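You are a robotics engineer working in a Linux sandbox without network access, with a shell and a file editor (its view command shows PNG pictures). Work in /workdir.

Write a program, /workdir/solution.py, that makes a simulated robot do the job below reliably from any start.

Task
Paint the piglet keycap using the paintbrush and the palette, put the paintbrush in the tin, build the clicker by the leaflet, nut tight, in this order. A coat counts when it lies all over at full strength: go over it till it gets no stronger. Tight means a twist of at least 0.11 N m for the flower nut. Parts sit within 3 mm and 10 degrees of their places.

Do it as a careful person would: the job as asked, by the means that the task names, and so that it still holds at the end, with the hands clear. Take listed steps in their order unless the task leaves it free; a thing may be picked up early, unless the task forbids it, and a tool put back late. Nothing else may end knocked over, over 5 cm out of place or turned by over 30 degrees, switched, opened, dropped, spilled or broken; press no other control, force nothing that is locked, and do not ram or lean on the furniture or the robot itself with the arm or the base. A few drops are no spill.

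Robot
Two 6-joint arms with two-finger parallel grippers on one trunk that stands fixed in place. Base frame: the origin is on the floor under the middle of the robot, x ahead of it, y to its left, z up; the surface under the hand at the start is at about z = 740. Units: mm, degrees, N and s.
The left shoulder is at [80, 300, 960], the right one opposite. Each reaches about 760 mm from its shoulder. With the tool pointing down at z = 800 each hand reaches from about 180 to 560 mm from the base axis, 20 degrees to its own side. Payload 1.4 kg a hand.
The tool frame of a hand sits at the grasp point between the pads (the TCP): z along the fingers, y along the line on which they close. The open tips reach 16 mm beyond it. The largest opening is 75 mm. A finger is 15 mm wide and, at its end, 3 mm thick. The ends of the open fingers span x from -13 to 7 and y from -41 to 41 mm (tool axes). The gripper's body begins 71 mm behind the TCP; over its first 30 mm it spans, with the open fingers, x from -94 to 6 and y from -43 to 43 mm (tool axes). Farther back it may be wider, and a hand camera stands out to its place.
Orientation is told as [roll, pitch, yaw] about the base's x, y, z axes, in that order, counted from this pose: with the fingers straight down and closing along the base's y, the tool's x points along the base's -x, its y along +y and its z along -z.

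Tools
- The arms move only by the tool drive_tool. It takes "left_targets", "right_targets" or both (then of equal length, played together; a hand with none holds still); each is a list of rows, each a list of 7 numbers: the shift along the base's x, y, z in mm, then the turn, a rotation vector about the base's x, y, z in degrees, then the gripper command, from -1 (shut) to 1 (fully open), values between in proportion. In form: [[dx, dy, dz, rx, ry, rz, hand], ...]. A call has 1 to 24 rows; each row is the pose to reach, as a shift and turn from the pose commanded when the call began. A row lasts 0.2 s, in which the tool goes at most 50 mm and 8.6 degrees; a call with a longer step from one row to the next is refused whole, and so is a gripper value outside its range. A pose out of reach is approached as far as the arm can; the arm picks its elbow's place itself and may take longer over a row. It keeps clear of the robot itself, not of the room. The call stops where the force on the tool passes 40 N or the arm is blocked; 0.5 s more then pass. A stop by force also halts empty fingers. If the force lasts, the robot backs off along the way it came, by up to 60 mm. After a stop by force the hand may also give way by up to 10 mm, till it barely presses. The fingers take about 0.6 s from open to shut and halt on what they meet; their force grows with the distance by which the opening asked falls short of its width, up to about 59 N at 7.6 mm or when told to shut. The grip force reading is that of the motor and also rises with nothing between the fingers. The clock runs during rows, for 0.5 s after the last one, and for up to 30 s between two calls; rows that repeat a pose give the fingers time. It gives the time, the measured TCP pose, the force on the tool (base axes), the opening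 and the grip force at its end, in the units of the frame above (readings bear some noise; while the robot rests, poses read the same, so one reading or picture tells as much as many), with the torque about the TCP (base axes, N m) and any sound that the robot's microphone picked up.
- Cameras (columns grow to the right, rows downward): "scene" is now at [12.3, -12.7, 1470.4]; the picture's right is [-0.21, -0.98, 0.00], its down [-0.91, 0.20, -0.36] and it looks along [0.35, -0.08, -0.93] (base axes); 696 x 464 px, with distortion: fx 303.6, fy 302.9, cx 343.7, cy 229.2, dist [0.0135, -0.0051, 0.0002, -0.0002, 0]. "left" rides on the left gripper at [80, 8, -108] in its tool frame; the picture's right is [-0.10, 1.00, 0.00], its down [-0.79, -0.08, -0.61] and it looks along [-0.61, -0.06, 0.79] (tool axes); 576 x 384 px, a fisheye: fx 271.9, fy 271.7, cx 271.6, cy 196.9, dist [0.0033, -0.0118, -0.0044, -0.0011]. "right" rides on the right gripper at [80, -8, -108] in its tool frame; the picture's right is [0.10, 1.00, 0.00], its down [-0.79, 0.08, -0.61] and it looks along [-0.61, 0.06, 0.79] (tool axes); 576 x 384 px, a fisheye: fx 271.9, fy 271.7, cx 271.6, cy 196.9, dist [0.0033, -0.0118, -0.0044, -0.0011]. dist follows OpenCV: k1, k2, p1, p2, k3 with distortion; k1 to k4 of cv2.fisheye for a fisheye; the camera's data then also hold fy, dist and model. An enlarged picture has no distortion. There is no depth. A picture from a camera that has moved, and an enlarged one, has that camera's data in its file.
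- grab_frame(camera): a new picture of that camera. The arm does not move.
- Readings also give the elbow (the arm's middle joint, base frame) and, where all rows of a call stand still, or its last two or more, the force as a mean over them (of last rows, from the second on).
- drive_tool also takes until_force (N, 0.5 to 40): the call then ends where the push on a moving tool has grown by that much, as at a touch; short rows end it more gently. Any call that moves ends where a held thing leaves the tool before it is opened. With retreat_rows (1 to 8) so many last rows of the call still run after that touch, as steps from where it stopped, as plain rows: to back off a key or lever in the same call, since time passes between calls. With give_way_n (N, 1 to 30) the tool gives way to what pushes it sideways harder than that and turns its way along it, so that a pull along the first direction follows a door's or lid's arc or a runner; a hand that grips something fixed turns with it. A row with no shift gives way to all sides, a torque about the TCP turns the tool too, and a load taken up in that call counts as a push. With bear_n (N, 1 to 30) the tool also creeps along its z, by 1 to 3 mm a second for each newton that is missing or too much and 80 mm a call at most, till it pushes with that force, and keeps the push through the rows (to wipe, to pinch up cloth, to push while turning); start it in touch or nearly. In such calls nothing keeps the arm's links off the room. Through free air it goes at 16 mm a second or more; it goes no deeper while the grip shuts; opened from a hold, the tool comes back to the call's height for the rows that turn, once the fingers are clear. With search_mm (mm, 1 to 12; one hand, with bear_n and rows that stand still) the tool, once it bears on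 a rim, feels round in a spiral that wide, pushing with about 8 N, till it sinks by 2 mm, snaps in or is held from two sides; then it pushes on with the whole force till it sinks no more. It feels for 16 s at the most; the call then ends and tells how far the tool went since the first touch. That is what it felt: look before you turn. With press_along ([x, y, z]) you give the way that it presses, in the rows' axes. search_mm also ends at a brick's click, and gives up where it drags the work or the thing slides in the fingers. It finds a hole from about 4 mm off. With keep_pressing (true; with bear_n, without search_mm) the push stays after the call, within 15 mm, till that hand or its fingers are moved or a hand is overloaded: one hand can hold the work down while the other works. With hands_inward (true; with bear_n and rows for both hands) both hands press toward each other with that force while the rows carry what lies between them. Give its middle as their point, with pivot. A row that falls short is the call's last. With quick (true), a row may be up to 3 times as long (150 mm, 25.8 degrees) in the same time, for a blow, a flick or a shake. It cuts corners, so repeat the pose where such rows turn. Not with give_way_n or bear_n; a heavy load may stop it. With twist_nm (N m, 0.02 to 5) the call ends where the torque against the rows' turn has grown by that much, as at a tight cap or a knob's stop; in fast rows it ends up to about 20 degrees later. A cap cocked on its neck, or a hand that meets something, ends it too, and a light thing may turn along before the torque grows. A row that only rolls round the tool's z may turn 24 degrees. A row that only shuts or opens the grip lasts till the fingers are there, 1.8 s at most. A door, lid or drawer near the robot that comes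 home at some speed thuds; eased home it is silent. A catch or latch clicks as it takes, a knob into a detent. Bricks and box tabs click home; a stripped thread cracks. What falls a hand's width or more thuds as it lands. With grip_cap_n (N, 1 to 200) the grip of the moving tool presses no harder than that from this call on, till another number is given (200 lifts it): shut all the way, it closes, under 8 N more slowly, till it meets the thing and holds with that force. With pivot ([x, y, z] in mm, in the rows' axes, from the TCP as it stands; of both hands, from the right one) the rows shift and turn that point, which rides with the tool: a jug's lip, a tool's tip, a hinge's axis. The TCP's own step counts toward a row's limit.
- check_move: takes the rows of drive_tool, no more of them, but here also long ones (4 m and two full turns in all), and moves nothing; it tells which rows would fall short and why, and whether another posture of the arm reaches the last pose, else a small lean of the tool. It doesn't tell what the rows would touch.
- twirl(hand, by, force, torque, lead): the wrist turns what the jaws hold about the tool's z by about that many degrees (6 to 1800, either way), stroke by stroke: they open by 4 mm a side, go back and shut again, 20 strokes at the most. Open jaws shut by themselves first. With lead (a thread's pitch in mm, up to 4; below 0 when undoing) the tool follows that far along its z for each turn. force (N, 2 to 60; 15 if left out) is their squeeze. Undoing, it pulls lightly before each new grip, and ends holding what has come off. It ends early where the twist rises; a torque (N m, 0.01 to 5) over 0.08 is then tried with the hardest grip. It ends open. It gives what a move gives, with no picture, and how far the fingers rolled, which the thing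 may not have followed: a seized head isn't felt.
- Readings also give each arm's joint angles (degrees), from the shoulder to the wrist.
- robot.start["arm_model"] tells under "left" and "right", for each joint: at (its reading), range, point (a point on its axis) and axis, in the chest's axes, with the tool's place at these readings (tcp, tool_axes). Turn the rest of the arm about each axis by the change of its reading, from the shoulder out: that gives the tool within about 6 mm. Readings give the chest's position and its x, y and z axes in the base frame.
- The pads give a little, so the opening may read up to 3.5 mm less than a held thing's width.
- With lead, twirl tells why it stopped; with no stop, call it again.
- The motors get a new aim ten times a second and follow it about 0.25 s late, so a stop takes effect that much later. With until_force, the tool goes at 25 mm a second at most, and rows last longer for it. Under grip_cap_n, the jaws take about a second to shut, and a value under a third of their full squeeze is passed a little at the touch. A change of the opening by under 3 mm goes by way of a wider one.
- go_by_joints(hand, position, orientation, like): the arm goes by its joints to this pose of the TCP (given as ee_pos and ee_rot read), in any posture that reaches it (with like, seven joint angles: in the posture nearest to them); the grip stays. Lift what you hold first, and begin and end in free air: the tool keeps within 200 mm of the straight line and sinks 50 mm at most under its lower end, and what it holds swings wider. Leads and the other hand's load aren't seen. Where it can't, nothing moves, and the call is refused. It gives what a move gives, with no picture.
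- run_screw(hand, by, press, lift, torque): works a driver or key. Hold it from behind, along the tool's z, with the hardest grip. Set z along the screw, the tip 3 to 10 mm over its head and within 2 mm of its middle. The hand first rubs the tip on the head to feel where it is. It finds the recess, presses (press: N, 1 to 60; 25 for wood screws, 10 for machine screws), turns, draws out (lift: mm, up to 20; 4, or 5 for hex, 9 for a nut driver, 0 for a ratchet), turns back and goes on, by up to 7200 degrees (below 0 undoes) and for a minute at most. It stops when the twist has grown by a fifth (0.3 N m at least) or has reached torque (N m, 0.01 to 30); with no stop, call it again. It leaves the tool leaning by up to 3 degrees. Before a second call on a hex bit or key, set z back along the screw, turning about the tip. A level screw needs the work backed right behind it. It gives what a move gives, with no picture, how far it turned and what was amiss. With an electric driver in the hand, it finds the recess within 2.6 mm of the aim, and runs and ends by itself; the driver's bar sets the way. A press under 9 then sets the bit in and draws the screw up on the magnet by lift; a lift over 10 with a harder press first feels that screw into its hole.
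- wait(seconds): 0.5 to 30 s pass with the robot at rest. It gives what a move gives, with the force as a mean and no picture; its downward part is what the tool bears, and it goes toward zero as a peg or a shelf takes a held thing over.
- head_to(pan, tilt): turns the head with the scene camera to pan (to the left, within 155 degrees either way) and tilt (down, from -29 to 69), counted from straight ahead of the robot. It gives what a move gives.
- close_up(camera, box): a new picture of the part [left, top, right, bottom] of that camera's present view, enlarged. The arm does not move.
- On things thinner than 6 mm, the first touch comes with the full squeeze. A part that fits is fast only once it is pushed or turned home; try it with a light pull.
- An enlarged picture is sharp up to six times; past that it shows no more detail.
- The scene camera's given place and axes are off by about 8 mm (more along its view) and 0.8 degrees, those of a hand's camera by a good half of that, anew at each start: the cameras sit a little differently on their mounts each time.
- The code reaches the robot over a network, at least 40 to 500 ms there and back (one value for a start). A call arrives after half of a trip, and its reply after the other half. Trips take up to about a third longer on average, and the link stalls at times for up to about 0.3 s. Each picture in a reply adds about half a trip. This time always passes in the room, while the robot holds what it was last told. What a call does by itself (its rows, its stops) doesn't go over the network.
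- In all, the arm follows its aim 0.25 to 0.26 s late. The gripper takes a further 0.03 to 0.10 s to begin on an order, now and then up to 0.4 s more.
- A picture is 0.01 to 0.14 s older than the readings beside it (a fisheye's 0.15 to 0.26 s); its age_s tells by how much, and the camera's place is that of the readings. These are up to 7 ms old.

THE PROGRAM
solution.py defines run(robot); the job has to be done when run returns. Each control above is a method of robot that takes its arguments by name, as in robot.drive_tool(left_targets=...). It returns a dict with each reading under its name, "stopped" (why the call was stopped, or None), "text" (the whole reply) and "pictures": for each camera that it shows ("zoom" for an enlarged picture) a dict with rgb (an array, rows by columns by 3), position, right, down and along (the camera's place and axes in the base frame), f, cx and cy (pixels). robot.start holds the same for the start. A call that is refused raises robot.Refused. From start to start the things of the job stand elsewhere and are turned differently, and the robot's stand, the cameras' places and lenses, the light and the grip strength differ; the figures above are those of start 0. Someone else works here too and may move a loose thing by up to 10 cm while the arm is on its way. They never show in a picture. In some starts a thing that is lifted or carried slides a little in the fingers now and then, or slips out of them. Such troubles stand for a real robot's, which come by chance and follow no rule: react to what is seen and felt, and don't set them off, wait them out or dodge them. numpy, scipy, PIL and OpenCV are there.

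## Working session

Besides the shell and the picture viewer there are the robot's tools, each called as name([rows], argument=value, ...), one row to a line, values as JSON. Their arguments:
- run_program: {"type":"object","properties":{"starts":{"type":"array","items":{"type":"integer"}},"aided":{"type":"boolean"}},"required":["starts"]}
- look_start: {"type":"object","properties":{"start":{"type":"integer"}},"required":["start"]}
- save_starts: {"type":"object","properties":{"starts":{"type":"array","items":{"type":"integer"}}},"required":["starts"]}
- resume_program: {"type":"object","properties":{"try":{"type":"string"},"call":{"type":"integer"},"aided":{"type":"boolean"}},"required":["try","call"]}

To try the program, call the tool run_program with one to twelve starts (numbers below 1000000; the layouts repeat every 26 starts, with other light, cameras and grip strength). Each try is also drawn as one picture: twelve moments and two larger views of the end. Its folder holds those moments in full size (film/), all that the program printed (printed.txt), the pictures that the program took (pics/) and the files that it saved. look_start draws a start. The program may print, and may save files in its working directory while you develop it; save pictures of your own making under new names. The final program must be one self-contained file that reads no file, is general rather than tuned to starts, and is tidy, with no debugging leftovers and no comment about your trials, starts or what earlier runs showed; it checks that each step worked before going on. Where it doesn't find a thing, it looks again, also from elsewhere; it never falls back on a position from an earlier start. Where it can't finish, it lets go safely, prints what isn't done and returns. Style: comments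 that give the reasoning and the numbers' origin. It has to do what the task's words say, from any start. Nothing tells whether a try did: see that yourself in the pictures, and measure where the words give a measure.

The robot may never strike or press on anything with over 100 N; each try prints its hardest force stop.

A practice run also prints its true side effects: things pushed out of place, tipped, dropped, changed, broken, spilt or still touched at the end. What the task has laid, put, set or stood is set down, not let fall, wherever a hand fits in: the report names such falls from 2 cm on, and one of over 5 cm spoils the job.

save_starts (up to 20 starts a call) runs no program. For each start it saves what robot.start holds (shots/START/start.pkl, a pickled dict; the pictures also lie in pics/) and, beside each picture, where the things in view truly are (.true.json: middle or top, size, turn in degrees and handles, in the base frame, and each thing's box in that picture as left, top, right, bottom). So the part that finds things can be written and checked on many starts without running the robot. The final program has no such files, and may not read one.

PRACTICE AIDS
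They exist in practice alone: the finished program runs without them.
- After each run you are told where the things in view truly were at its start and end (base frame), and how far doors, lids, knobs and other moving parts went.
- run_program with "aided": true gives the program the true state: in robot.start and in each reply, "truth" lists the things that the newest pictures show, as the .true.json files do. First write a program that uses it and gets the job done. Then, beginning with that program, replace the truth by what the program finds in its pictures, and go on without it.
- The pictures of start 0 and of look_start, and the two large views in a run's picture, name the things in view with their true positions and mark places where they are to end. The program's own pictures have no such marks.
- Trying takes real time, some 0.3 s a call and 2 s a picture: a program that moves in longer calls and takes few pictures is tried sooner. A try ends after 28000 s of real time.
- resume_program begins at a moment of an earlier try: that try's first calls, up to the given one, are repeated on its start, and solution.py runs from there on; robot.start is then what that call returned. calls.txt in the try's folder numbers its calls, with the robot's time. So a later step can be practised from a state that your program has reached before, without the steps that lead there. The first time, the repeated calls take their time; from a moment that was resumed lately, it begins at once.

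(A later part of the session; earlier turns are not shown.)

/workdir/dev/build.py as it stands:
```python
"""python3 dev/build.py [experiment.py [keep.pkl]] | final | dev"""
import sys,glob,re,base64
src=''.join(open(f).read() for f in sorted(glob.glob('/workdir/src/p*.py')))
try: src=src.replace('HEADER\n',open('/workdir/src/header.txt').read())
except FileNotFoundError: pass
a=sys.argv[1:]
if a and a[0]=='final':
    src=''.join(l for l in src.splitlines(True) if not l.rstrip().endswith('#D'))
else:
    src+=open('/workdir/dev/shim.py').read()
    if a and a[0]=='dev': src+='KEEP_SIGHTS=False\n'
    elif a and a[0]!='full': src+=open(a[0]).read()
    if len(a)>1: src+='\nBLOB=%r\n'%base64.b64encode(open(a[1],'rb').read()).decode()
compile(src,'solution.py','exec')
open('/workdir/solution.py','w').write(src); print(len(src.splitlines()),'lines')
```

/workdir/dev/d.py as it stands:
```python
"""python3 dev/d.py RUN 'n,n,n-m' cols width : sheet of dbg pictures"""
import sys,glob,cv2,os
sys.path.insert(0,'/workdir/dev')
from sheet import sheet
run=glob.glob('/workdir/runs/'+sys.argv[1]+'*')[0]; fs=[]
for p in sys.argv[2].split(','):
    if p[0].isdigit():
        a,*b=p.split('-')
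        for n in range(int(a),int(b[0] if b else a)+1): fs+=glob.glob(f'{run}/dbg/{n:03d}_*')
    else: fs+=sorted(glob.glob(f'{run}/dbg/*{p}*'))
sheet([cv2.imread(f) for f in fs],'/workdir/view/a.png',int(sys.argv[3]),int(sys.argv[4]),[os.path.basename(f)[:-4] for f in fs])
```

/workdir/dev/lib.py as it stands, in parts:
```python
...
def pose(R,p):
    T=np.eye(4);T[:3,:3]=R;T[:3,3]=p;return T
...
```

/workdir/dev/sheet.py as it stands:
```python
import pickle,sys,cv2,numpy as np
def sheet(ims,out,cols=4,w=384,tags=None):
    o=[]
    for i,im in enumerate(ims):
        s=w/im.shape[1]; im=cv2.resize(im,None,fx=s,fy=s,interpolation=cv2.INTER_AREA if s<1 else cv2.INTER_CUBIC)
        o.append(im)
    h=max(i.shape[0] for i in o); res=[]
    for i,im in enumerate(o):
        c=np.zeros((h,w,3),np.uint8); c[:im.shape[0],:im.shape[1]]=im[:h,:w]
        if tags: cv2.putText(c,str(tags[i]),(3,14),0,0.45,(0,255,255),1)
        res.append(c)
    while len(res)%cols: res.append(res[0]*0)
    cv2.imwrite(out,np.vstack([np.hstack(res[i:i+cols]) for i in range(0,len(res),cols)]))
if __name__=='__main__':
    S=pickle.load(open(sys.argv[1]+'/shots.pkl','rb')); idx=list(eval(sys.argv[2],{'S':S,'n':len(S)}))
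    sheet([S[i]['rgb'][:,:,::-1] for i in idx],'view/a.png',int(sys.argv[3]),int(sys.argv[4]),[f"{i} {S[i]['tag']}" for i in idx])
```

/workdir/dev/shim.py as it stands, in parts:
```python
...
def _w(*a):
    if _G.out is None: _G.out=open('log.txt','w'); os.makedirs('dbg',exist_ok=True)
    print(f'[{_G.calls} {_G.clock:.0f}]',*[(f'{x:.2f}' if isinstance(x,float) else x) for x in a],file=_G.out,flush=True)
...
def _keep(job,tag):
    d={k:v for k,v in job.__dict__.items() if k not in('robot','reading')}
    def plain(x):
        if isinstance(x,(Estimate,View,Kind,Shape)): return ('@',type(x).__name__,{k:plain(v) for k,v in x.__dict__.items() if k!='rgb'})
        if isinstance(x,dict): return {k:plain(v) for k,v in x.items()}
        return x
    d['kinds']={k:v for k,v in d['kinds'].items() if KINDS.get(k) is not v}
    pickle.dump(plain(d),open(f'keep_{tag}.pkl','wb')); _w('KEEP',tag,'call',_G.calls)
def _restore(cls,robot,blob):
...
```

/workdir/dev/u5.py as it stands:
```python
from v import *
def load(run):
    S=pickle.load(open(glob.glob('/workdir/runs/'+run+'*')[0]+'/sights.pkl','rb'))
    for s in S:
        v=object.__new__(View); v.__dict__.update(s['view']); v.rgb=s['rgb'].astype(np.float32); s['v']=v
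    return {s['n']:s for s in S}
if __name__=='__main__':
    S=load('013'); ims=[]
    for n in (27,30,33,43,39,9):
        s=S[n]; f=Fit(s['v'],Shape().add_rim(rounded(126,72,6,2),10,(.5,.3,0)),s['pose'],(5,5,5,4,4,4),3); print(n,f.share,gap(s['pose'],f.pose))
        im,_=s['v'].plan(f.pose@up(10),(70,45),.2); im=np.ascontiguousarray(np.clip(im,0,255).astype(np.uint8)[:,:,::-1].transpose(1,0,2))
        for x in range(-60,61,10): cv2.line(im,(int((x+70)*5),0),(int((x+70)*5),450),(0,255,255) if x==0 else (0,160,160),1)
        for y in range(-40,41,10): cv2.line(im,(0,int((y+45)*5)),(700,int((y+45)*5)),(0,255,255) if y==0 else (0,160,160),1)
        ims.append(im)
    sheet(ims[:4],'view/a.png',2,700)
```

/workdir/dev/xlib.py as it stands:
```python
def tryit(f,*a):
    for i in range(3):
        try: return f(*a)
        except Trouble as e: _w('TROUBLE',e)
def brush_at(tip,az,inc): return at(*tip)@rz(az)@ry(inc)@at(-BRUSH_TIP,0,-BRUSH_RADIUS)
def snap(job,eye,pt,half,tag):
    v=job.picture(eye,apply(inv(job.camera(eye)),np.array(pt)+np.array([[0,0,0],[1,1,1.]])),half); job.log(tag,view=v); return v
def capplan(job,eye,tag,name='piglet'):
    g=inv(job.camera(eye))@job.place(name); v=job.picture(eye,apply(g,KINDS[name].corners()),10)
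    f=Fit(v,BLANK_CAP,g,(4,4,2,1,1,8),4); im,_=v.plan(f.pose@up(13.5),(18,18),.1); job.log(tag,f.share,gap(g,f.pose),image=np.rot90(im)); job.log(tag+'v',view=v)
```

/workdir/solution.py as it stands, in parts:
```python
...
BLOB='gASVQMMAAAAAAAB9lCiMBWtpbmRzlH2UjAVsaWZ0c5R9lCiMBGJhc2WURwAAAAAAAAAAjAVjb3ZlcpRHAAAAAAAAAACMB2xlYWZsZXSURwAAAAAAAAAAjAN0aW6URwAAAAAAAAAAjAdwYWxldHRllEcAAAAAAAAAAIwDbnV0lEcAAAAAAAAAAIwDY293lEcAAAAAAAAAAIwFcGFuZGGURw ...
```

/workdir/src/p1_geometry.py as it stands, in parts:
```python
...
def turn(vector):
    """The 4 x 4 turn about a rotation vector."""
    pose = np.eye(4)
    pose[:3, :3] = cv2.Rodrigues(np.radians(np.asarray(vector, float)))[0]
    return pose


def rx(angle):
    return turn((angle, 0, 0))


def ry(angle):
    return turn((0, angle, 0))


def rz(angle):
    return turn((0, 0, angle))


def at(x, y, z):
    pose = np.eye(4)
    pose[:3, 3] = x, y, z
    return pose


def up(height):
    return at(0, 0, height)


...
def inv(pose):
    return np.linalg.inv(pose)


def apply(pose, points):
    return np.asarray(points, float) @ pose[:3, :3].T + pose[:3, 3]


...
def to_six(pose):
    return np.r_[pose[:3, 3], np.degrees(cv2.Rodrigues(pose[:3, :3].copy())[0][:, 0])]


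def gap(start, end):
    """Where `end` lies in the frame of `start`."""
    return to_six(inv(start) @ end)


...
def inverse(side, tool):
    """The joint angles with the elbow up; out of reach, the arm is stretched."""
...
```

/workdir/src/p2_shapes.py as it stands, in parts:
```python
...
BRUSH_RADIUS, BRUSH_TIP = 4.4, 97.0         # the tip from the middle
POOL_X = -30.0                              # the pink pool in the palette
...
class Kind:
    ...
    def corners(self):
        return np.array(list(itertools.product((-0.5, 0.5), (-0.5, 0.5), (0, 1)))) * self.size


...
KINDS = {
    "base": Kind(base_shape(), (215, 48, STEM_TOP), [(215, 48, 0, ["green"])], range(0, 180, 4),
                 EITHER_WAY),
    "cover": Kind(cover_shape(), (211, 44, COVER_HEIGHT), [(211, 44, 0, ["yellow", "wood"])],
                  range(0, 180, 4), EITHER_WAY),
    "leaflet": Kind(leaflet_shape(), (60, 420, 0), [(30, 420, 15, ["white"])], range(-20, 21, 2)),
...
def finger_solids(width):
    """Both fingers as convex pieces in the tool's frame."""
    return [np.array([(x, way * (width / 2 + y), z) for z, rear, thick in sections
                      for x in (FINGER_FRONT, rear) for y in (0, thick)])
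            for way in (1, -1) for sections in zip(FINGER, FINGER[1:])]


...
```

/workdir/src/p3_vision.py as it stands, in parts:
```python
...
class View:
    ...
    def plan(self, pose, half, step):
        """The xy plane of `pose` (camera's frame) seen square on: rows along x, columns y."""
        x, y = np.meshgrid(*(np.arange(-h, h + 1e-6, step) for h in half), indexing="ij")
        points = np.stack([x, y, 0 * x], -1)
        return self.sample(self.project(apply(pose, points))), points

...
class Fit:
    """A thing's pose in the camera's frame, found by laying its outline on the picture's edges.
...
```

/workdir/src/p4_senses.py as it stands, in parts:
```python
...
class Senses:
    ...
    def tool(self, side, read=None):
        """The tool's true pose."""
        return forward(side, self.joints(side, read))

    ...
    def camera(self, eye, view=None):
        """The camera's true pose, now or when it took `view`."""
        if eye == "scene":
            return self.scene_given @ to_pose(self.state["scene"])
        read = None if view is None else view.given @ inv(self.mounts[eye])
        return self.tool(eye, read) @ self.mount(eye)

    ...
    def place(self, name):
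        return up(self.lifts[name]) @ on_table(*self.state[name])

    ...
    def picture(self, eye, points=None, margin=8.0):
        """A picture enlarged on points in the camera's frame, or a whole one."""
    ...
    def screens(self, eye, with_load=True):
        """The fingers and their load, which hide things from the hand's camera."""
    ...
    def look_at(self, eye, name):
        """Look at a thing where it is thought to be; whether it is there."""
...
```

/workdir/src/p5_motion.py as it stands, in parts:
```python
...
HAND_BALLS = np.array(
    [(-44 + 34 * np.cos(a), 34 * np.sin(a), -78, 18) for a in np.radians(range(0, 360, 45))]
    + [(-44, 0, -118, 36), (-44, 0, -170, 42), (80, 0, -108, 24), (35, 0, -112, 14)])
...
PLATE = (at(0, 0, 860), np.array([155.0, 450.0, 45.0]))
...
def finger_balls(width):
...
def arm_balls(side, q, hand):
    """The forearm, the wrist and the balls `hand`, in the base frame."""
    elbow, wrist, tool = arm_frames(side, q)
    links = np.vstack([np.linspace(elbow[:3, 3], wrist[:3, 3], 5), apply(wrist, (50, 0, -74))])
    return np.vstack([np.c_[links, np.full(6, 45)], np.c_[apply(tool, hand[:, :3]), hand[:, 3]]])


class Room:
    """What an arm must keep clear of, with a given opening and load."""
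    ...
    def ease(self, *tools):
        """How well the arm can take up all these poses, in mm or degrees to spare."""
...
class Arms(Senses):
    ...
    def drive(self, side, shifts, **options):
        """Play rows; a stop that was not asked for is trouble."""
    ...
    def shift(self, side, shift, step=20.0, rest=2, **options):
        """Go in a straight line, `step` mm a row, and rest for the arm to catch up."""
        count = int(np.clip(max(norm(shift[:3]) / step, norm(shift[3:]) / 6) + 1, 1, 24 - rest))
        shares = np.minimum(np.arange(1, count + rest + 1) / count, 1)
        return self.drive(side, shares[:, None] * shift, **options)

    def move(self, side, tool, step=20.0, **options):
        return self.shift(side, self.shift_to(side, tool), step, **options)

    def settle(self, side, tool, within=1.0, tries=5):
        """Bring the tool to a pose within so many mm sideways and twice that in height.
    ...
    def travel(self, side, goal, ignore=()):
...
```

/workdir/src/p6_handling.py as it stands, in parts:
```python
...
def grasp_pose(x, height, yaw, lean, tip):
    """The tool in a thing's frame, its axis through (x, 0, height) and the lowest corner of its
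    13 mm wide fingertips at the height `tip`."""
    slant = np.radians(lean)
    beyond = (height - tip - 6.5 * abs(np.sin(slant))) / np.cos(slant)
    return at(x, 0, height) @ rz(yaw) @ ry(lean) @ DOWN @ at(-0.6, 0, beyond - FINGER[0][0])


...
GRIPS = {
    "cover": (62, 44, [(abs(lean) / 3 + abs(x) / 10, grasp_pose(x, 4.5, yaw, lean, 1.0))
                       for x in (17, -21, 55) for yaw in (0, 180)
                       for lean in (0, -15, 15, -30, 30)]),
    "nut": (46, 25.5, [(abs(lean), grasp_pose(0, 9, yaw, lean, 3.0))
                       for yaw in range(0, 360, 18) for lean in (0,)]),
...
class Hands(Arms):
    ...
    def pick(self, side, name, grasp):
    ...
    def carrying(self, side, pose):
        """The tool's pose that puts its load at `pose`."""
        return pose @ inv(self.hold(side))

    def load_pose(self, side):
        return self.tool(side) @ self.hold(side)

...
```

resume_program(try="016_start25", call=81, aided=true)

```text
start 25: the program ran to its end; ended at 137 s after 25 calls; force stops 0; side effects: ck brush is still touched; picture: runs/018_start25/film.png
truly, at the start (base frame, mm): paintbrush middle [385.0, -336.0, 762.0], turned 28.0 degrees; piglet keycap middle [383.0, 106.0, 747.0], turned -23.0 degrees; palette middle [410.0, -93.0, 745.0], turned -26.0 degrees; tin top [267.0, -255.0, 744.0], turned -94.0 degrees; clicker base middle [306.0, 28.0, 759.0], turned -169.0 degrees; clicker cover middle [473.0, 226.0, 744.0], turned -80.0 degrees; flower nut middle [343.0, 368.0, 747.0], turned -42.0 degrees; hen keycap middle [350.0, 240.0, 747.0], turned 10.0 degrees; cow keycap middle [361.0, 183.0, 747.0], turned -88.0 degrees; panda keycap middle [299.0, 140.0, 747.0], turned 128.0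 degrees; brush rest middle [387.0, -340.0, 752.0], turned -62.0 degrees; tin middle [267.0, -255.0, 749.0], turned -94.0 degrees; first switch stem middle [383.0, 42.0, 774.0], slid to -0.0 (shut 0.0, open 3.0); second switch stem middle [345.0, 35.0, 774.0], slid to -0.0 (shut 0.0, open 3.0); third switch stem middle [308.0, 28.0, 774.0], slid to -0.0 (shut 0.0, open 3.0); fourth switch stem middle [271.0, 21.0, 774.0], slid to -0.0 (shut 0.0, open 3.0)
truly, at the end (base frame, mm): paintbrush middle [378.0, 175.0, 833.0], turned -167.0 degrees; piglet keycap middle [387.0, 109.0, 747.0], turned -20.0 degrees; palette middle [410.0, -93.0, 745.0], turned -26.0 degrees; tin top [267.0, -255.0, 744.0], turned -94.0 degrees; clicker base middle [306.0, 28.0, 759.0], turned -169.0 degrees; clicker cover middle [473.0, 226.0, 744.0], turned -80.0 degrees; flower nut middle [343.0, 368.0, 747.0], turned -42.0 degrees; hen keycap middle [350.0, 240.0, 747.0], turned 10.0 degrees; cow keycap middle [361.0, 183.0, 747.0], turned -88.0 degrees; panda keycap middle [299.0, 140.0, 747.0], turned 128.0 degrees; first switch stem middle [383.0, 42.0, 774.0], slid to -0.0 (shut 0.0, open 3.0); second switch stem middle [345.0, 35.0, 774.0], slid to -0.0 (shut 0.0, open 3.0); third switch stem middle [308.0, 28.0, 774.0], slid to -0.0 (shut 0.0, open 3.0); fourth switch stem middle [271.0, 21.0, 774.0], slid to -0.0 (shut 0.0, open 3.0); leaflet middle [635.0, -25.0, 873.0], turned -90.0 degrees; tin middle [267.0, -255.0, 749.0], turned -94.0 degrees
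truly, parts that move: first switch stem slides from 0 (shut) to 3 (open) mm: -0 at the start, -0 to -0 on the way, -0 at the end; second switch stem slides from 0 (shut) to 3 (open) mm: -0 at the start, -0 to -0 on the way, -0 at the end; third switch stem slides from 0 (shut) to 3 (open) mm: -0 at the start, -0 to -0 on the way, -0 at the end; fourth switch stem slides from 0 (shut) to 3 (open) mm: -0 at the start, -0 to -0 on the way, -0 at the end
```

```bash
cd /workdir && grep -v "route\|candidate\| [LR] #\|drive r 7 " runs/018*/log.txt | cut -c1-200; python3 dev/d.py 018 _Pv,_P. 4 400
```

```text
[3 107]    > drive r 10 [14.5, -6.3, -9.4, 0.1, -0.1, -0.1, -1.0]  => [371.4, 157.2, 839.1] [-0.4, -27.0, 100.3] F [-2.7, -2.2, -0.8] T [-0.01, -0.06, -0.05] w 7.80 55.90 
[3 107] TIP [ 6.16 -5.99  5.33]
[4 109]    > drive r 4 [-2.4, 13.8, 22.0, 0.0, 0.0, 0.0, -1.0]  => [370.3, 169.6, 861.2] [-0.4, -27.3, 100.5] F [-3.2, -3.5, -0.3] T [0.0, 0.0, 0.01] w 7.80 55.90 
[5 109] not there right piglet 0.90 130 [0.7  0.79 0.58 0.18 0.17 0.46] #1
[5 109] False
[6 109] P 0.92 [ 0.4   1.72 -0.52  0.4  -0.04 -0.08] #2
[6 109] Pv #3
[6 109]   truth piglet [383.0, 106.0, 747.0] -23.00 0 [740.0, 754.0] | est [379.48 102.2  -23.9 ]
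[9 116]    > drive r 10 [-15.2, 6.3, -13.0, 0.0, 0.1, -0.1, -1.0]  => [367.6, 157.1, 837.7] [-2.4, -26.3, 100.6] F [3.9, 2.2, 2.2] T [-0.18, -0.05, 0.04] w 7.80 56.20 
[9 116] TIP [ 4.81 -7.23  4.84]
[10 117]    > drive r 4 [-2.4, 13.8, 22.0, 0.0, 0.0, 0.0, -1.0]  => [360.1, 174.3, 861.2] [-1.9, -26.9, 100.6] F [-2.8, -4.7, -0.3] T [-0.02, -0.12, 0.01] w 7.80 56.80 
[11 117] not there right piglet 0.92 91 [0.94 1.12 0.84 0.21 0.18 0.55] #4
[11 117] False
[12 117] P 0.98 [-0.47  1.96 -1.06  0.21  0.17 -0.16] #5
[12 117] Pv #6
[12 117]   truth piglet [383.0, 106.0, 747.0] -23.00 0 [740.0, 754.0] | est [379.48 102.2  -23.9 ]
[16 127]    > drive r 11 [-7.4, -14.8, -11.7, -0.1, 0.3, -0.1, -1.0]  => [360.4, 167.9, 839.7] [-1.5, -27.8, 100.7] F [2.4, 2.9, 1.1] T [-0.02, -0.07, -0.02] w 7.80 55.60 
[16 127] TIP [-7.69  1.22  5.14]
[17 128]    > drive r 4 [-2.4, 13.8, 22.0, 0.0, 0.0, 0.0, -1.0]  => [358.0, 175.7, 862.0] [-0.8, -27.2, 100.1] F [-2.8, -4.0, -0.3] T [0.04, -0.02, 0.06] w 7.80 55.70 
[18 128] not there right piglet 0.22 19 [1.07 1.26 0.92 0.22 0.18 0.63] #7
[18 128] False
[19 128] P 0.28 [-0.38  0.    0.02  0.01 -0.    1.58] #8
[19 128] Pv #9
[19 128]   truth piglet [381.0, 102.0, 747.0] -22.00 0 [740.0, 754.0] | est [379.48 102.2  -23.9 ]
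[22 136]    > drive r 11 [7.0, 16.6, -15.6, 0.2, -0.3, -0.2, -1.0]  => [379.0, 165.3, 837.7] [0.2, -26.4, 99.7] F [-2.3, -3.8, 1.3] T [-0.15, 0.03, -0.08] w 7.80 55.40 
[22 136] TIP [9.15 3.16 4.52]
[23 137]    > drive r 4 [-2.4, 13.8, 22.0, 0.0, 0.0, 0.0, -1.0]  => [378.9, 175.7, 839.9] [-0.3, -26.8, 100.4] F [-0.4, -2.0, 0.8] T [0.08, -0.04, 0.01] w 7.80 55.80 
[24 137] not there right piglet 0.13 22 [1.52 1.84 1.55 0.33 0.22 0.72] #10
[24 137] False
[25 137] P 0.35 [2.74 0.83 1.32 0.5  0.2  2.66] #11
[25 137] Pv #12
[25 137]   truth piglet [387.0, 109.0, 747.0] -20.00 0 [740.0, 754.0] | est [379.48 102.2  -23.9 ]
[25 137] END real 31.60
```

View /workdir/view/a.png

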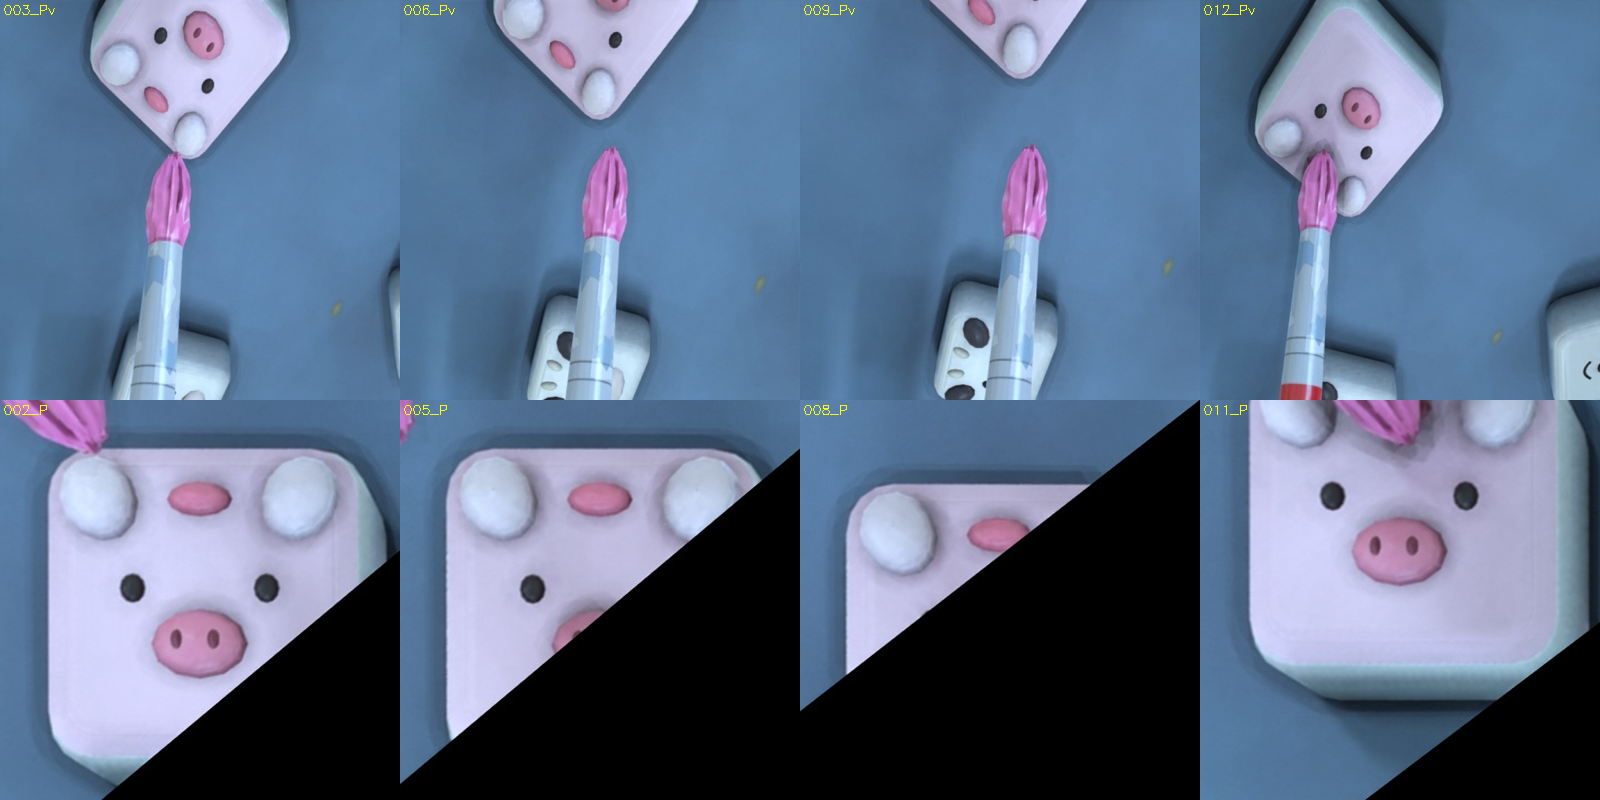

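```bash
cd /workdir && cat > dev/u6.py <<'EOF'
from u5 import *
ims=[]
for run,n in (('016',9),('017',17),('018',3),('018',12)):
    s=load(run)[n]; g=inv(s['cams']['right'])@s['places']['piglet']
    f=max((Fit(s['v'],KINDS['piglet'].shape,g@at(x,y,0),(8,8,2,1,1,8),4) for x in(-6,0,6) for y in(-6,0,6)),key=lambda f:f.share)
    im,_=s['v'].plan(f.pose@up(13.5),(16,16),.08); im=np.rot90(im); r=np.log((im[...,0]+1)/(im[...,1]+1)); print(f.share,np.percentile(r[60:340,60:340],[10,50,90]))
    ims.append(cv2.applyColorMap(np.clip((r+.05)*900,0,255).astype(np.uint8),cv2.COLORMAP_TURBO))
S=load('017')
for n in (2,14): ims.append(S[n]['rgb'][170:370,200:400,::-1])
for n in (3,15): ims.append(S[n]['rgb'][150:400,170:420,::-1])
sheet(ims,'view/a.png',4,400)
EOF
python3 dev/u6.py
```

```text
0.8395061728395061 [-0.01  0.02  0.35]
0.6918918918918919 [-0.01  0.    0.45]
0.875 [-0.06  0.    0.27]
0.16129032258064516 [-0.33 -0.01  0.04]
```

View /workdir/view/a.png

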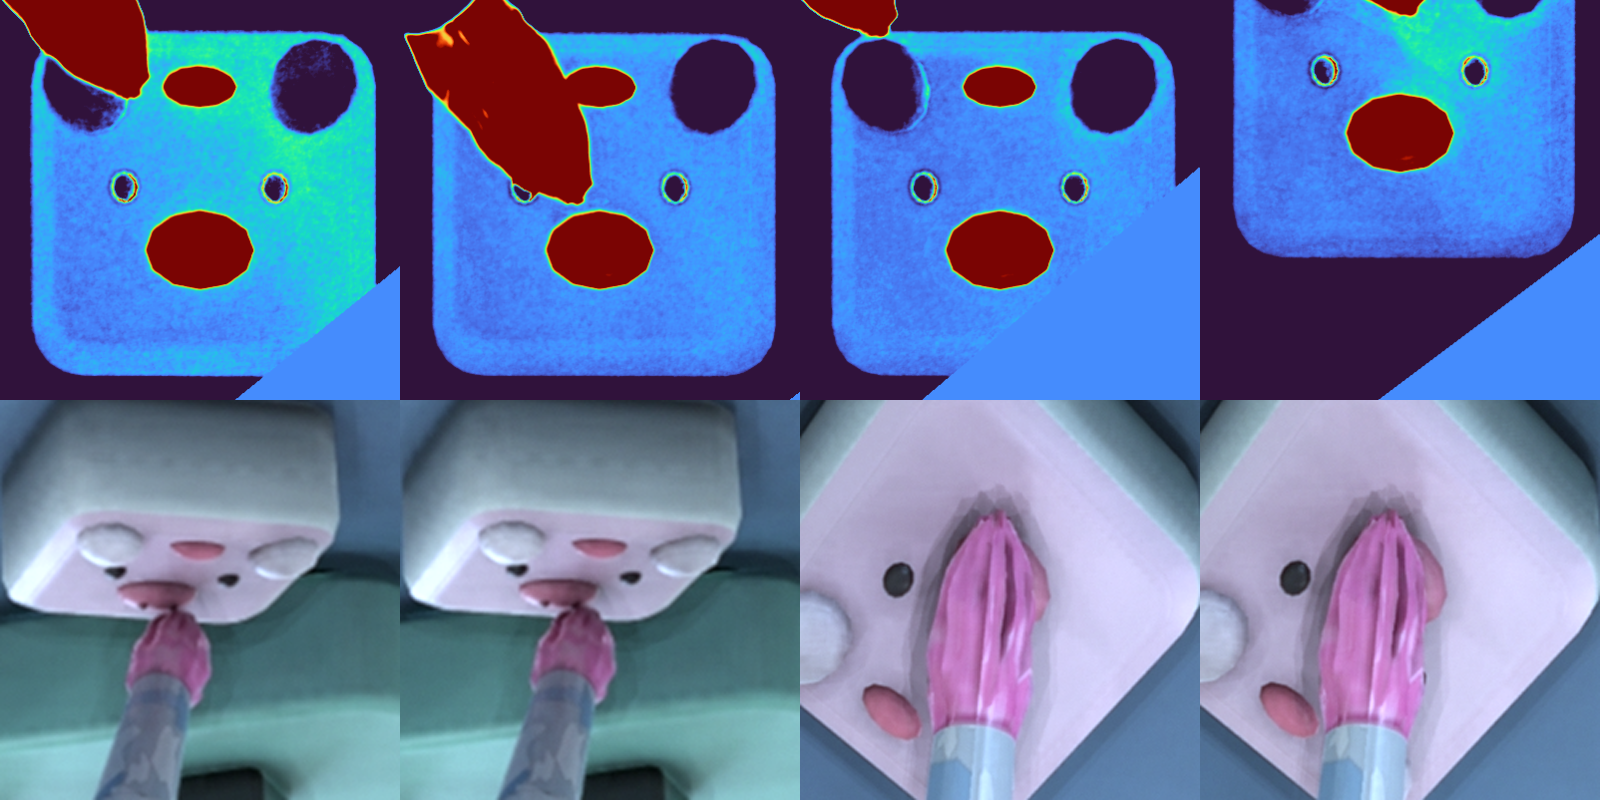

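```bash
cd /workdir
cat > dev/u7.py <<'EOF'
from v import *
from scipy.optimize import minimize
def brush_at(tip,az,inc,roll=0): return at(*tip)@rz(az)@ry(inc)@rx(roll)@at(-BRUSH_TIP,0,-BRUSH_RADIUS)
GB=GRIPS['brush'][2][0][1]
boxes=[PLATE,(up(300),np.array([2000,2000,490.])),(at(800,0,900),np.array([300,600,300.]))]
def cost(p,leans=(25,35),show=False):
    C=at(*p[:3])@turn(p[3:6]); worst=99; out=[]
    for lean in leans:
        L=C@grasp_pose(4,7,0,lean,2); ql=inverse('left',L)
        balls=arm_balls('left',ql,np.vstack([HAND_BALLS,finger_balls(29)[30::3]]))
        rl=Room('left',29,boxes,None); rr=Room('right',8,boxes,balls,load=apply(inv(GB),[(-100,0,4),(-70,0,4),(-40,0,4)]))
        e=[rl.ease(L)]+[rr.ease(C@brush_at((x,y,13.5),p[6],p[7],p[8])@GB) for x,y in((13,13),(13,-13))]
        qr=inverse('right',C@brush_at((0,0,13.5),p[6],p[7],p[8])@GB)
        worst=min(worst,*e); out.append((e,ql,qr))
    if show: print(p,*out[-1],'normal',C[:3,2],sep='\n  ')
    return -min(worst,28)+max(0,105-ql[2])/8+max(0,105-qr[2])/8+abs(p[6])/15+max(0,70-p[7])/5+max(0,p[7]-90)
rng=np.random.default_rng(int(sys.argv[1])); P=[]
for i in range(1500):
    p=np.r_[rng.uniform(260,420),rng.uniform(-60,60),rng.uniform(830,930),to_six(turn(np.r_[rng.normal(0,30,2),0])@rz(rng.uniform(30,150)))[3:],0,rng.uniform(55,85),rng.uniform(-180,180)]
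    P.append((cost(p,(30,)),p))
P.sort(key=lambda a:a[0])
for c,p in P[:4]:
    r=minimize(cost,p,method='Nelder-Mead',options=dict(maxfev=700,initial_simplex=np.vstack([p,p+np.eye(9)*12]))); print(round(r.fun,1)); cost(r.x,show=True)
EOF
(python3 dev/u7.py 1 > /tmp/a1 &  python3 dev/u7.py 2 > /tmp/a2; wait); cat /tmp/a1 /tmp/a2 | sed 's/np.float64//g' | cut -c1-150
```

```text
-23.2
[263.47   5.44 941.43 -38.47   0.49  52.07   0.    46.15 140.54]
  [(28.000324321803518), (28.28789801713404), (31.778276689473756)]
  [-24.93   7.04 133.5   14.13 -57.    81.62]
  [ 57.32 -32.76 142.85   7.81  25.48  57.27]
  normal
  [-0.27  0.54  0.8 ]
-23.6
[ 318.74   82.68  901.97  -15.05   19.86   70.99   -0.     47.77 -185.32]
  [(28.0110362759605), (32.46058806711608), (35.22336821479149)]
  [ -7.77  27.42 115.51  52.51 -56.99  71.24]
  [ 43.73  -1.44 139.85 -37.47  32.62   8.15]
  normal
  [0.11 0.38 0.92]
-22.9
[ 268.55  -13.53  906.86   -5.1    24.28   58.68    1.53   45.11 -124.11]
  [(28.08686717167771), (28.018237776161733), (29.10937812841749)]
  [-27.59  32.1  105.82  55.75 -56.91  82.22]
  [ 72.85 -23.87 142.09   8.3  -55.02 -55.6 ]
  normal
  [0.3  0.27 0.92]
-22.8
[356.34 -47.67 993.68 -56.25 -17.42  42.02   0.98  46.28 140.8 ]
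  [(31.13590829332231), (30.754868639883213), (28.485375974809045)]
  [-26.73  15.29 115.44   0.96 -53.86  78.58]
  [ 46.49 -34.6  139.5   16.09  22.25  85.25]
  normal
  [-0.54  0.64  0.54]
-23.2
[332.25  71.07 911.91 -43.64 -12.38  45.81  -0.31  46.22 141.33]
  [(28.000193697943253), (28.000509797032322), (29.94913604921109)]
  [-10.35  17.49 122.57  26.99 -57.    51.01]
  [ 60.73  -8.36 145.48 -25.11  15.78  65.91]
  normal
  [-0.45  0.53  0.72]
-22.8
[314.7   51.76 908.56 -16.46 -10.51  47.1    0.    44.17 111.47]
  [(32.394809505475905), (28.00154149403457), (28.000526085961454)]
  [-20.52  17.85 109.15  49.45 -36.42  63.32]
  [ 40.84 -12.49 145.08  -8.44  54.47  84.62]
  normal
  [-0.27  0.18  0.95]
-20.4
[337.21  33.29 925.65 -16.05  -2.8   62.94  19.36  38.67 -86.39]
  [(28.307008163965747), (28.000565344872996), (28.089244002974795)]
  [-19.58  17.23 110.65  43.27 -42.14  81.71]
  [ 65.91 -14.02 146.26 -21.45 -54.58 -59.13]
  normal
  [-0.18  0.2   0.96]
-22.9
[295.78 -10.86 891.75 -28.45  -0.06  49.41   0.    44.73 120.71]
  [(34.1338952539975), (28.000008851297906), (28.942983860951813)]
  [-26.56  22.96 118.14  25.42 -50.87  75.12]
  [ 38.24 -21.57 143.31  13.51  50.19  83.41]
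  normal
  [-0.2   0.42  0.89]
```

```bash
cd /workdir && cat >> dev/xlib.py <<'EOF'
def brush_at(tip,az,inc,roll=0): return at(*tip)@rz(az)@ry(inc)@rx(roll)@at(-BRUSH_TIP,0,-BRUSH_RADIUS)
def tip(job,S='right'): return apply(job.load_pose(S),(BRUSH_TIP,0,BRUSH_RADIUS))
EASEL=at(315,45,908)@turn((-16.5,-10.5,47))
def dip(job,z=2):
    S='right'; room=job.room(S,None,('palette',))
    pool=apply(job.place('palette'),(POOL_X,0,0))
    az=max((room.ease(*[job.carrying(S,brush_at(pool+(0,0,h),az,50)) for h in(5,40)]),az) for az in range(0,360,10))[1]
    job.travel(S,job.carrying(S,brush_at(pool+(0,0,35),az,50))); job.look_at(S,'palette'); pool=apply(job.place('palette'),(POOL_X,0,0))
    job.settle(S,job.carrying(S,brush_at(pool+(0,0,20),az,50)),1.5)
    job.move(S,job.carrying(S,brush_at(pool+(0,0,z),az,50)),4); _w('tip',tip(job))
    job.drive(S,[np.r_[5*np.sin(a),5*np.cos(a)-5,0,0,0,0] for a in np.linspace(0,4*np.pi,13)])
    job.shift(S,np.r_[0,0,45,0,0,0]); job.log('dipped',view=job.picture(S,apply(job.loads[S][1],[(70,0,4),(100,0,4)])))
def easel(job):
    """cap frame (turned as the grasp) as the right camera sees it"""
    g=inv(job.camera('right'))@job.load_pose('left'); v=job.picture('right',apply(g,KINDS['piglet'].corners()),14)
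    sc=job.screens('right')+[apply(inv(job.camera('right'))@job.tool('left'),s) for s in finger_solids(29)]
    f=max((Fit(v,KINDS['piglet'].shape,g@at(x,y,0),(6,6,6,2,2,2),4,sc) for x in(-4,0,4) for y in(-4,0,4)),key=lambda f:f.count)
    job.log('easel',f.share,f.count,gap(g,f.pose),fit=f)
    return job.camera('right')@f.pose@rz(job.spin)
def face(job,tag):
    g=job.loads['left'][1]; v=job.picture('left',apply(g,KINDS['piglet'].corners()),6); job.log(tag,view=v)
EOF
cat > dev/x5b.py <<'EOF'
def experiment(robot):
    job=_restore(Hands,robot,BLOB); S='right'
    def take():
        room=job.room('left',47,('piglet',),alone=True); P=job.place('piglet')
        e=[(room.ease(P@rz(y)@grasp_pose(4,7,0,30,2),up(45)@P@rz(y)@grasp_pose(4,7,0,30,2)),y) for y in(0,90,180,270)]; _w(e); job.spin=max(e)[1]
        job.pick('left','piglet',rz(job.spin)@grasp_pose(4,7,0,30,2))
    tryit(take)
    job.pick(S,'brush',GRIPS['brush'][2][0][1],) if 0 else None
    job.shift('left',np.r_[0,0,60,0,0,0]); job.pick(S,'brush',GRIPS['brush'][2][0][1]); job.shift(S,np.r_[0,0,25,0,0,0])
    dip(job)
    job.travel('left',job.carrying('left',EASEL@rz(-job.spin))); job.settle('left',job.carrying('left',EASEL@rz(-job.spin)),2)
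    job.travel(S,job.carrying(S,EASEL@brush_at((-25,0,45),0,50,111)))
    E=easel(job); face(job,'F'); job.log('left',view=job.picture('left'));job.log('right',view=job.picture('right')); job.log('scene',view=job.picture('scene',apply(inv(job.camera('scene')),[EASEL[:3,3]]),130))
    _keep(job,'easel')
EOF
cat dev/xlib.py dev/x5b.py > dev/x5.py; python3 dev/build.py dev/x5.py runs/015*/keep_cal.pkl
```

```text
1415 lines
```

resume_program(try="015_start25", call=54, aided=true)

```text
start 25: the program ran to its end; ended at 128 s after 44 calls; force stops 0; side effects: ck piglet is still touched; ck brush is still touched; picture: runs/019_start25/film.png
truly, at the start (base frame, mm): paintbrush middle [385.0, -336.0, 762.0], turned 28.0 degrees; piglet keycap middle [383.0, 106.0, 747.0], turned -23.0 degrees; palette middle [410.0, -93.0, 745.0], turned -26.0 degrees; tin top [267.0, -255.0, 744.0], turned -94.0 degrees; clicker base middle [306.0, 28.0, 759.0], turned -169.0 degrees; clicker cover middle [473.0, 226.0, 744.0], turned -80.0 degrees; flower nut middle [343.0, 368.0, 747.0], turned -42.0 degrees; hen keycap middle [350.0, 240.0, 747.0], turned 10.0 degrees; cow keycap middle [361.0, 183.0, 747.0], turned -88.0 degrees; panda keycap middle [299.0, 140.0, 747.0], turned 128.0 degrees; brush rest middle [387.0, -340.0, 752.0], turned -62.0 degrees; tin middle [267.0, -255.0, 749.0], turned -94.0 degrees; first switch stem middle [383.0, 42.0, 774.0], slid to -0.0 (shut 0.0, open 3.0); second switch stem middle [345.0, 35.0, 774.0], slid to -0.0 (shut 0.0, open 3.0); third switch stem middle [308.0, 28.0, 774.0], slid to -0.0 (shut 0.0, open 3.0); fourth switch stem middle [271.0, 21.0, 774.0], slid to -0.0 (shut 0.0, open 3.0)
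truly, at the end (base frame, mm): paintbrush middle [223.0, 3.0, 1015.0], turned -139.0 degrees; piglet keycap middle [315.0, 50.0, 918.0], turned -42.0 degrees; palette middle [410.0, -93.0, 745.0], turned -26.0 degrees; tin top [267.0, -255.0, 744.0], turned -94.0 degrees; clicker base middle [306.0, 28.0, 759.0], turned -169.0 degrees; clicker cover middle [473.0, 226.0, 744.0], turned -80.0 degrees; flower nut middle [343.0, 368.0, 747.0], turned -42.0 degrees; hen keycap middle [350.0, 240.0, 747.0], turned 10.0 degrees; cow keycap middle [361.0, 183.0, 747.0], turned -88.0 degrees; panda keycap middle [299.0, 140.0, 747.0], turned 128.0 degrees; third switch stem middle [308.0, 28.0, 774.0], slid to -0.0 (shut 0.0, open 3.0); second switch stem middle [345.0, 35.0, 774.0], slid to -0.0 (shut 0.0, open 3.0); fourth switch stem middle [271.0, 21.0, 774.0], slid to -0.0 (shut 0.0, open 3.0); first switch stem middle [383.0, 42.0, 774.0], slid to -0.0 (shut 0.0, open 3.0); leaflet middle [635.0, -25.0, 873.0], turned -90.0 degrees; tin middle [267.0, -255.0, 749.0], turned -94.0 degrees
truly, parts that move: first switch stem slides from 0 (shut) to 3 (open) mm: -0 at the start, -0 to -0 on the way, -0 at the end; second switch stem slides from 0 (shut) to 3 (open) mm: -0 at the start, -0 to -0 on the way, -0 at the end; third switch stem slides from 0 (shut) to 3 (open) mm: -0 at the start, -0 to -0 on the way, -0 at the end; fourth switch stem slides from 0 (shut) to 3 (open) mm: -0 at the start, -0 to -0 on the way, -0 at the end
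```

```bash
cd /workdir && grep -v "candidate\|   > " runs/019*/log.txt | cut -c1-200; python3 dev/d.py 019 dipped,easel,_F,left.,right.,scene 3 520; tail -1 runs/019*/calls.txt
```

```text
[0 60] [(np.float64(-24.34980167065966), 0), (np.float64(1.1614157798043658), 90), (np.float64(-54.60358799048646), 180), (np.float64(-28.62249953568317), 270)]
[1 61] route left 0 0 14.97 
[4 66] see left piglet share 0.97 seen 1.00 chi 4 [ 0.82  2.49 -1.01  0.29 -0.45  0.04] [0.13 0.12 0.28 0.39 0.42 0.14] #1
[6 68] see left piglet share 0.93 seen 1.00 chi 3 [ 0.48  0.79  0.   -0.12 -0.38  0.07] [0.12 0.12 0.27 0.34 0.35 0.13] #2
[8 73] at grasp left piglet [ 0.09  1.66  0.74 -0.51  0.36 -0.23] 
[10 74] in hand left piglet 0.97 150 [-0.02 -0.16 -0.21  0.1   0.3  -0.05] [0.09 0.05 0.09 0.29 0.41 0.1 ] [ -0.44   0.02 -20.84  23.83 -23.35 -87.71] #3
[12 76] in hand left piglet 0.92 141 [ 0.01 -0.   -0.   -0.01 -0.12  0.01] [0.08 0.05 0.09 0.29 0.39 0.1 ] [ -0.44   0.01 -20.84  23.72 -23.44 -87.74] #4
[13 78] route left 0 0 24.79 
[15 83] route right 0 0 20.75 
[18 86] see right brush share 0.72 seen 1.00 chi 5 [ 0.24 -4.84 -0.87 -0.   -0.01 -0.28] [ 0.41  0.18  2.54 10.14  1.44  0.13] #5
[20 89] see right brush share 0.63 seen 1.00 chi 5 [ 0.8  -0.7   0.36  0.01  0.2   0.37] [ 0.35  0.18  1.87 10.12  1.18  0.14] #6
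[22 93] at grasp right brush [-0.76  0.29 -0.85 -0.18 -0.16 -0.12] 
[24 94] in hand right brush 0.88 60 [ 1.53  0.44  0.55 -0.12 -0.94 -0.09] [0.25 0.27 1.57 2.96 2.   0.19] [  9.81  -0.44  -5.45 -42.1   -0.22 174.95] #7
[26 96] in hand right brush 0.90 61 [-0.01 -0.03  0.06 -0.07 -0.26  0.06] [0.25 0.27 1.58 2.96 1.99 0.19] [   9.8    -0.41   -5.39   41.71    0.3  -175.09] #8
[27 98] route right 0 30 0.30 
[29 102] see right palette share 0.90 seen 0.86 chi 2 [ 0.24 -1.27  1.25 -0.07  0.01  0.06] [0.11 0.12 0.29 0.24 0.22 0.13] #9
[32 109] tip [379.06 -82.71 747.71]
[35 114] dipped #10
[35 114] route left 0 0 45.61 
[37 120] route right 70 0 4.82 
[40 127] easel 0.00 0 [-4. -4.  0.  0.  0.  0.] #11
[41 127] F #12
[42 127] left #13
[43 127] right #14
[44 127] scene #15
[44 127] KEEP easel call 44
[44 127] END real 53.58
98 127.6 s close_up
```

View /workdir/view/a.png

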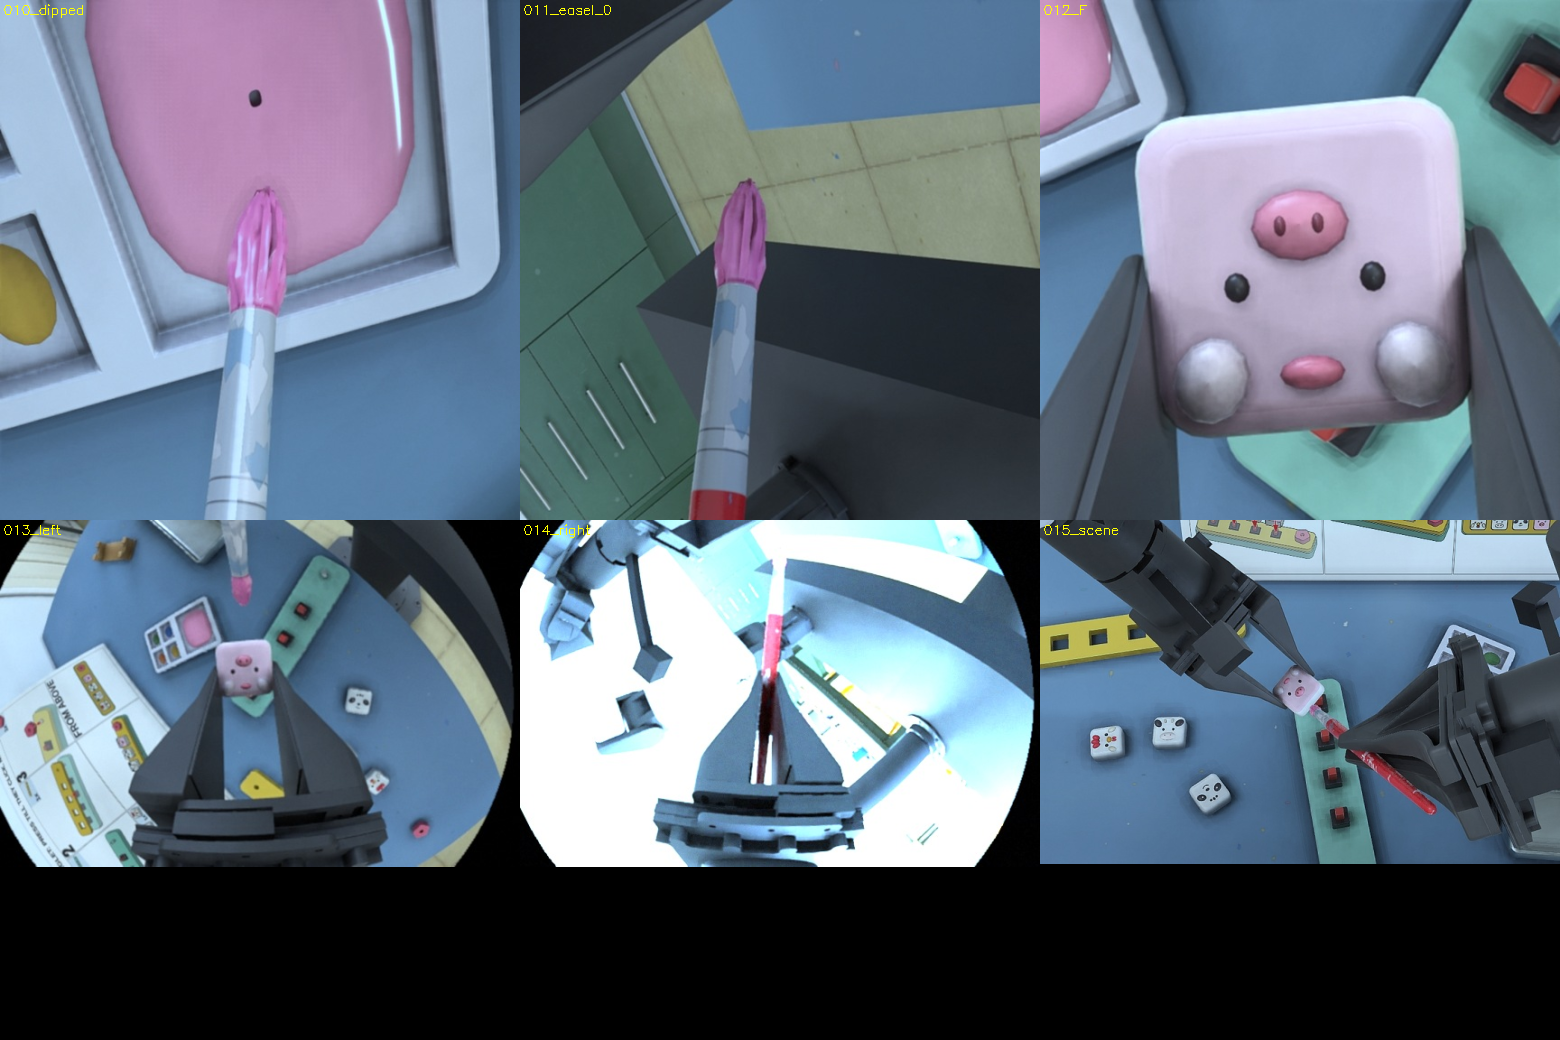

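```bash
cd /workdir && cat > dev/x6b.py <<'EOF'
def experiment(robot):
    job=_restore(Hands,robot,BLOB); S='right'
    def E(): return job.load_pose('left')@rz(job.spin)
    def rel(): _w('TIP',apply(inv(E()),tip(job))-(0,0,13.5),'LF',job.reading['left_force'],job.reading['left_ft_torque'],job.reading['left_ee_pos'])
    def to(x,y,z,step=4,E0=None): return job.move(S,job.carrying(S,(E() if E0 is None else E0)@brush_at((x,y,13.5+z),0,50,111)),step)
    to(-5,0,14,8); to(-5,0,14); rel(); face(job,'F'); E0=E(); n=E0[:3,2]
    for k in range(6):
        job.shift(S,np.r_[-n*2.5,0,0,0],1.3); rel()
    face(job,'F')
    def line(d,**o):
        job.drive(S,[np.r_[E0[:3,:3]@(np.array(d)*k),0,0,0] for k in (.2,.4,.6,.8,1,1,1)],**o); rel(); face(job,'F')
    line((0,8,0)); line((0,-16,0)); line((0,16,0)); line((0,-8,-4));line((10,0,0)); line((-18,0,0));
    job.shift(S,np.r_[n*25-E0[:3,0]*15,0,0,0]); face(job,'F')
EOF
cat dev/xlib.py dev/x6b.py > dev/x6.py; python3 dev/build.py dev/x6.py runs/019*/keep_easel.pkl
```

```text
1414 lines
```

resume_program(try="019_start25", call=93, aided=true)

```text
start 25: the program ran to its end; ended at 154 s after 24 calls; force stops 0; side effects: ck piglet is still touched; ck brush is still touched; picture: runs/020_start25/film.png
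truly, at the start (base frame, mm): paintbrush middle [385.0, -336.0, 762.0], turned 28.0 degrees; piglet keycap middle [383.0, 106.0, 747.0], turned -23.0 degrees; palette middle [410.0, -93.0, 745.0], turned -26.0 degrees; tin top [267.0, -255.0, 744.0], turned -94.0 degrees; clicker base middle [306.0, 28.0, 759.0], turned -169.0 degrees; clicker cover middle [473.0, 226.0, 744.0], turned -80.0 degrees; flower nut middle [343.0, 368.0, 747.0], turned -42.0 degrees; hen keycap middle [350.0, 240.0, 747.0], turned 10.0 degrees; cow keycap middle [361.0, 183.0, 747.0], turned -88.0 degrees; panda keycap middle [299.0, 140.0, 747.0], turned 128.0 degrees; brush rest middle [387.0, -340.0, 752.0], turned -62.0 degrees; tin middle [267.0, -255.0, 749.0], turned -94.0 degrees; first switch stem middle [383.0, 42.0, 774.0], slid to -0.0 (shut 0.0, open 3.0); second switch stem middle [345.0, 35.0, 774.0], slid to -0.0 (shut 0.0, open 3.0); third switch stem middle [308.0, 28.0, 774.0], slid to -0.0 (shut 0.0, open 3.0); fourth switch stem middle [271.0, 21.0, 774.0], slid to -0.0 (shut 0.0, open 3.0)
truly, at the end (base frame, mm): paintbrush middle [227.0, 0.0, 1006.0], turned -137.0 degrees; piglet keycap middle [316.0, 50.0, 917.0], turned -42.0 degrees; palette middle [410.0, -93.0, 745.0], turned -26.0 degrees; tin top [267.0, -255.0, 744.0], turned -94.0 degrees; clicker base middle [306.0, 28.0, 759.0], turned -169.0 degrees; clicker cover middle [473.0, 226.0, 744.0], turned -80.0 degrees; flower nut middle [343.0, 368.0, 747.0], turned -42.0 degrees; hen keycap middle [350.0, 240.0, 747.0], turned 10.0 degrees; cow keycap middle [361.0, 183.0, 747.0], turned -88.0 degrees; panda keycap middle [299.0, 140.0, 747.0], turned 128.0 degrees; third switch stem middle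 [308.0, 28.0, 774.0], slid to -0.0 (shut 0.0, open 3.0); fourth switch stem middle [271.0, 21.0, 774.0], slid to -0.0 (shut 0.0, open 3.0); first switch stem middle [383.0, 42.0, 774.0], slid to -0.0 (shut 0.0, open 3.0); leaflet middle [635.0, -25.0, 873.0], turned -90.0 degrees; tin middle [267.0, -255.0, 749.0], turned -94.0 degrees
truly, parts that move: first switch stem slides from 0 (shut) to 3 (open) mm: -0 at the start, -0 to -0 on the way, -0 at the end; second switch stem slides from 0 (shut) to 3 (open) mm: -0 at the start, -0 to -0 on the way, -0 at the end; third switch stem slides from 0 (shut) to 3 (open) mm: -0 at the start, -0 to -0 on the way, -0 at the end; fourth switch stem slides from 0 (shut) to 3 (open) mm: -0 at the start, -0 to -0 on the way, -0 at the end
```

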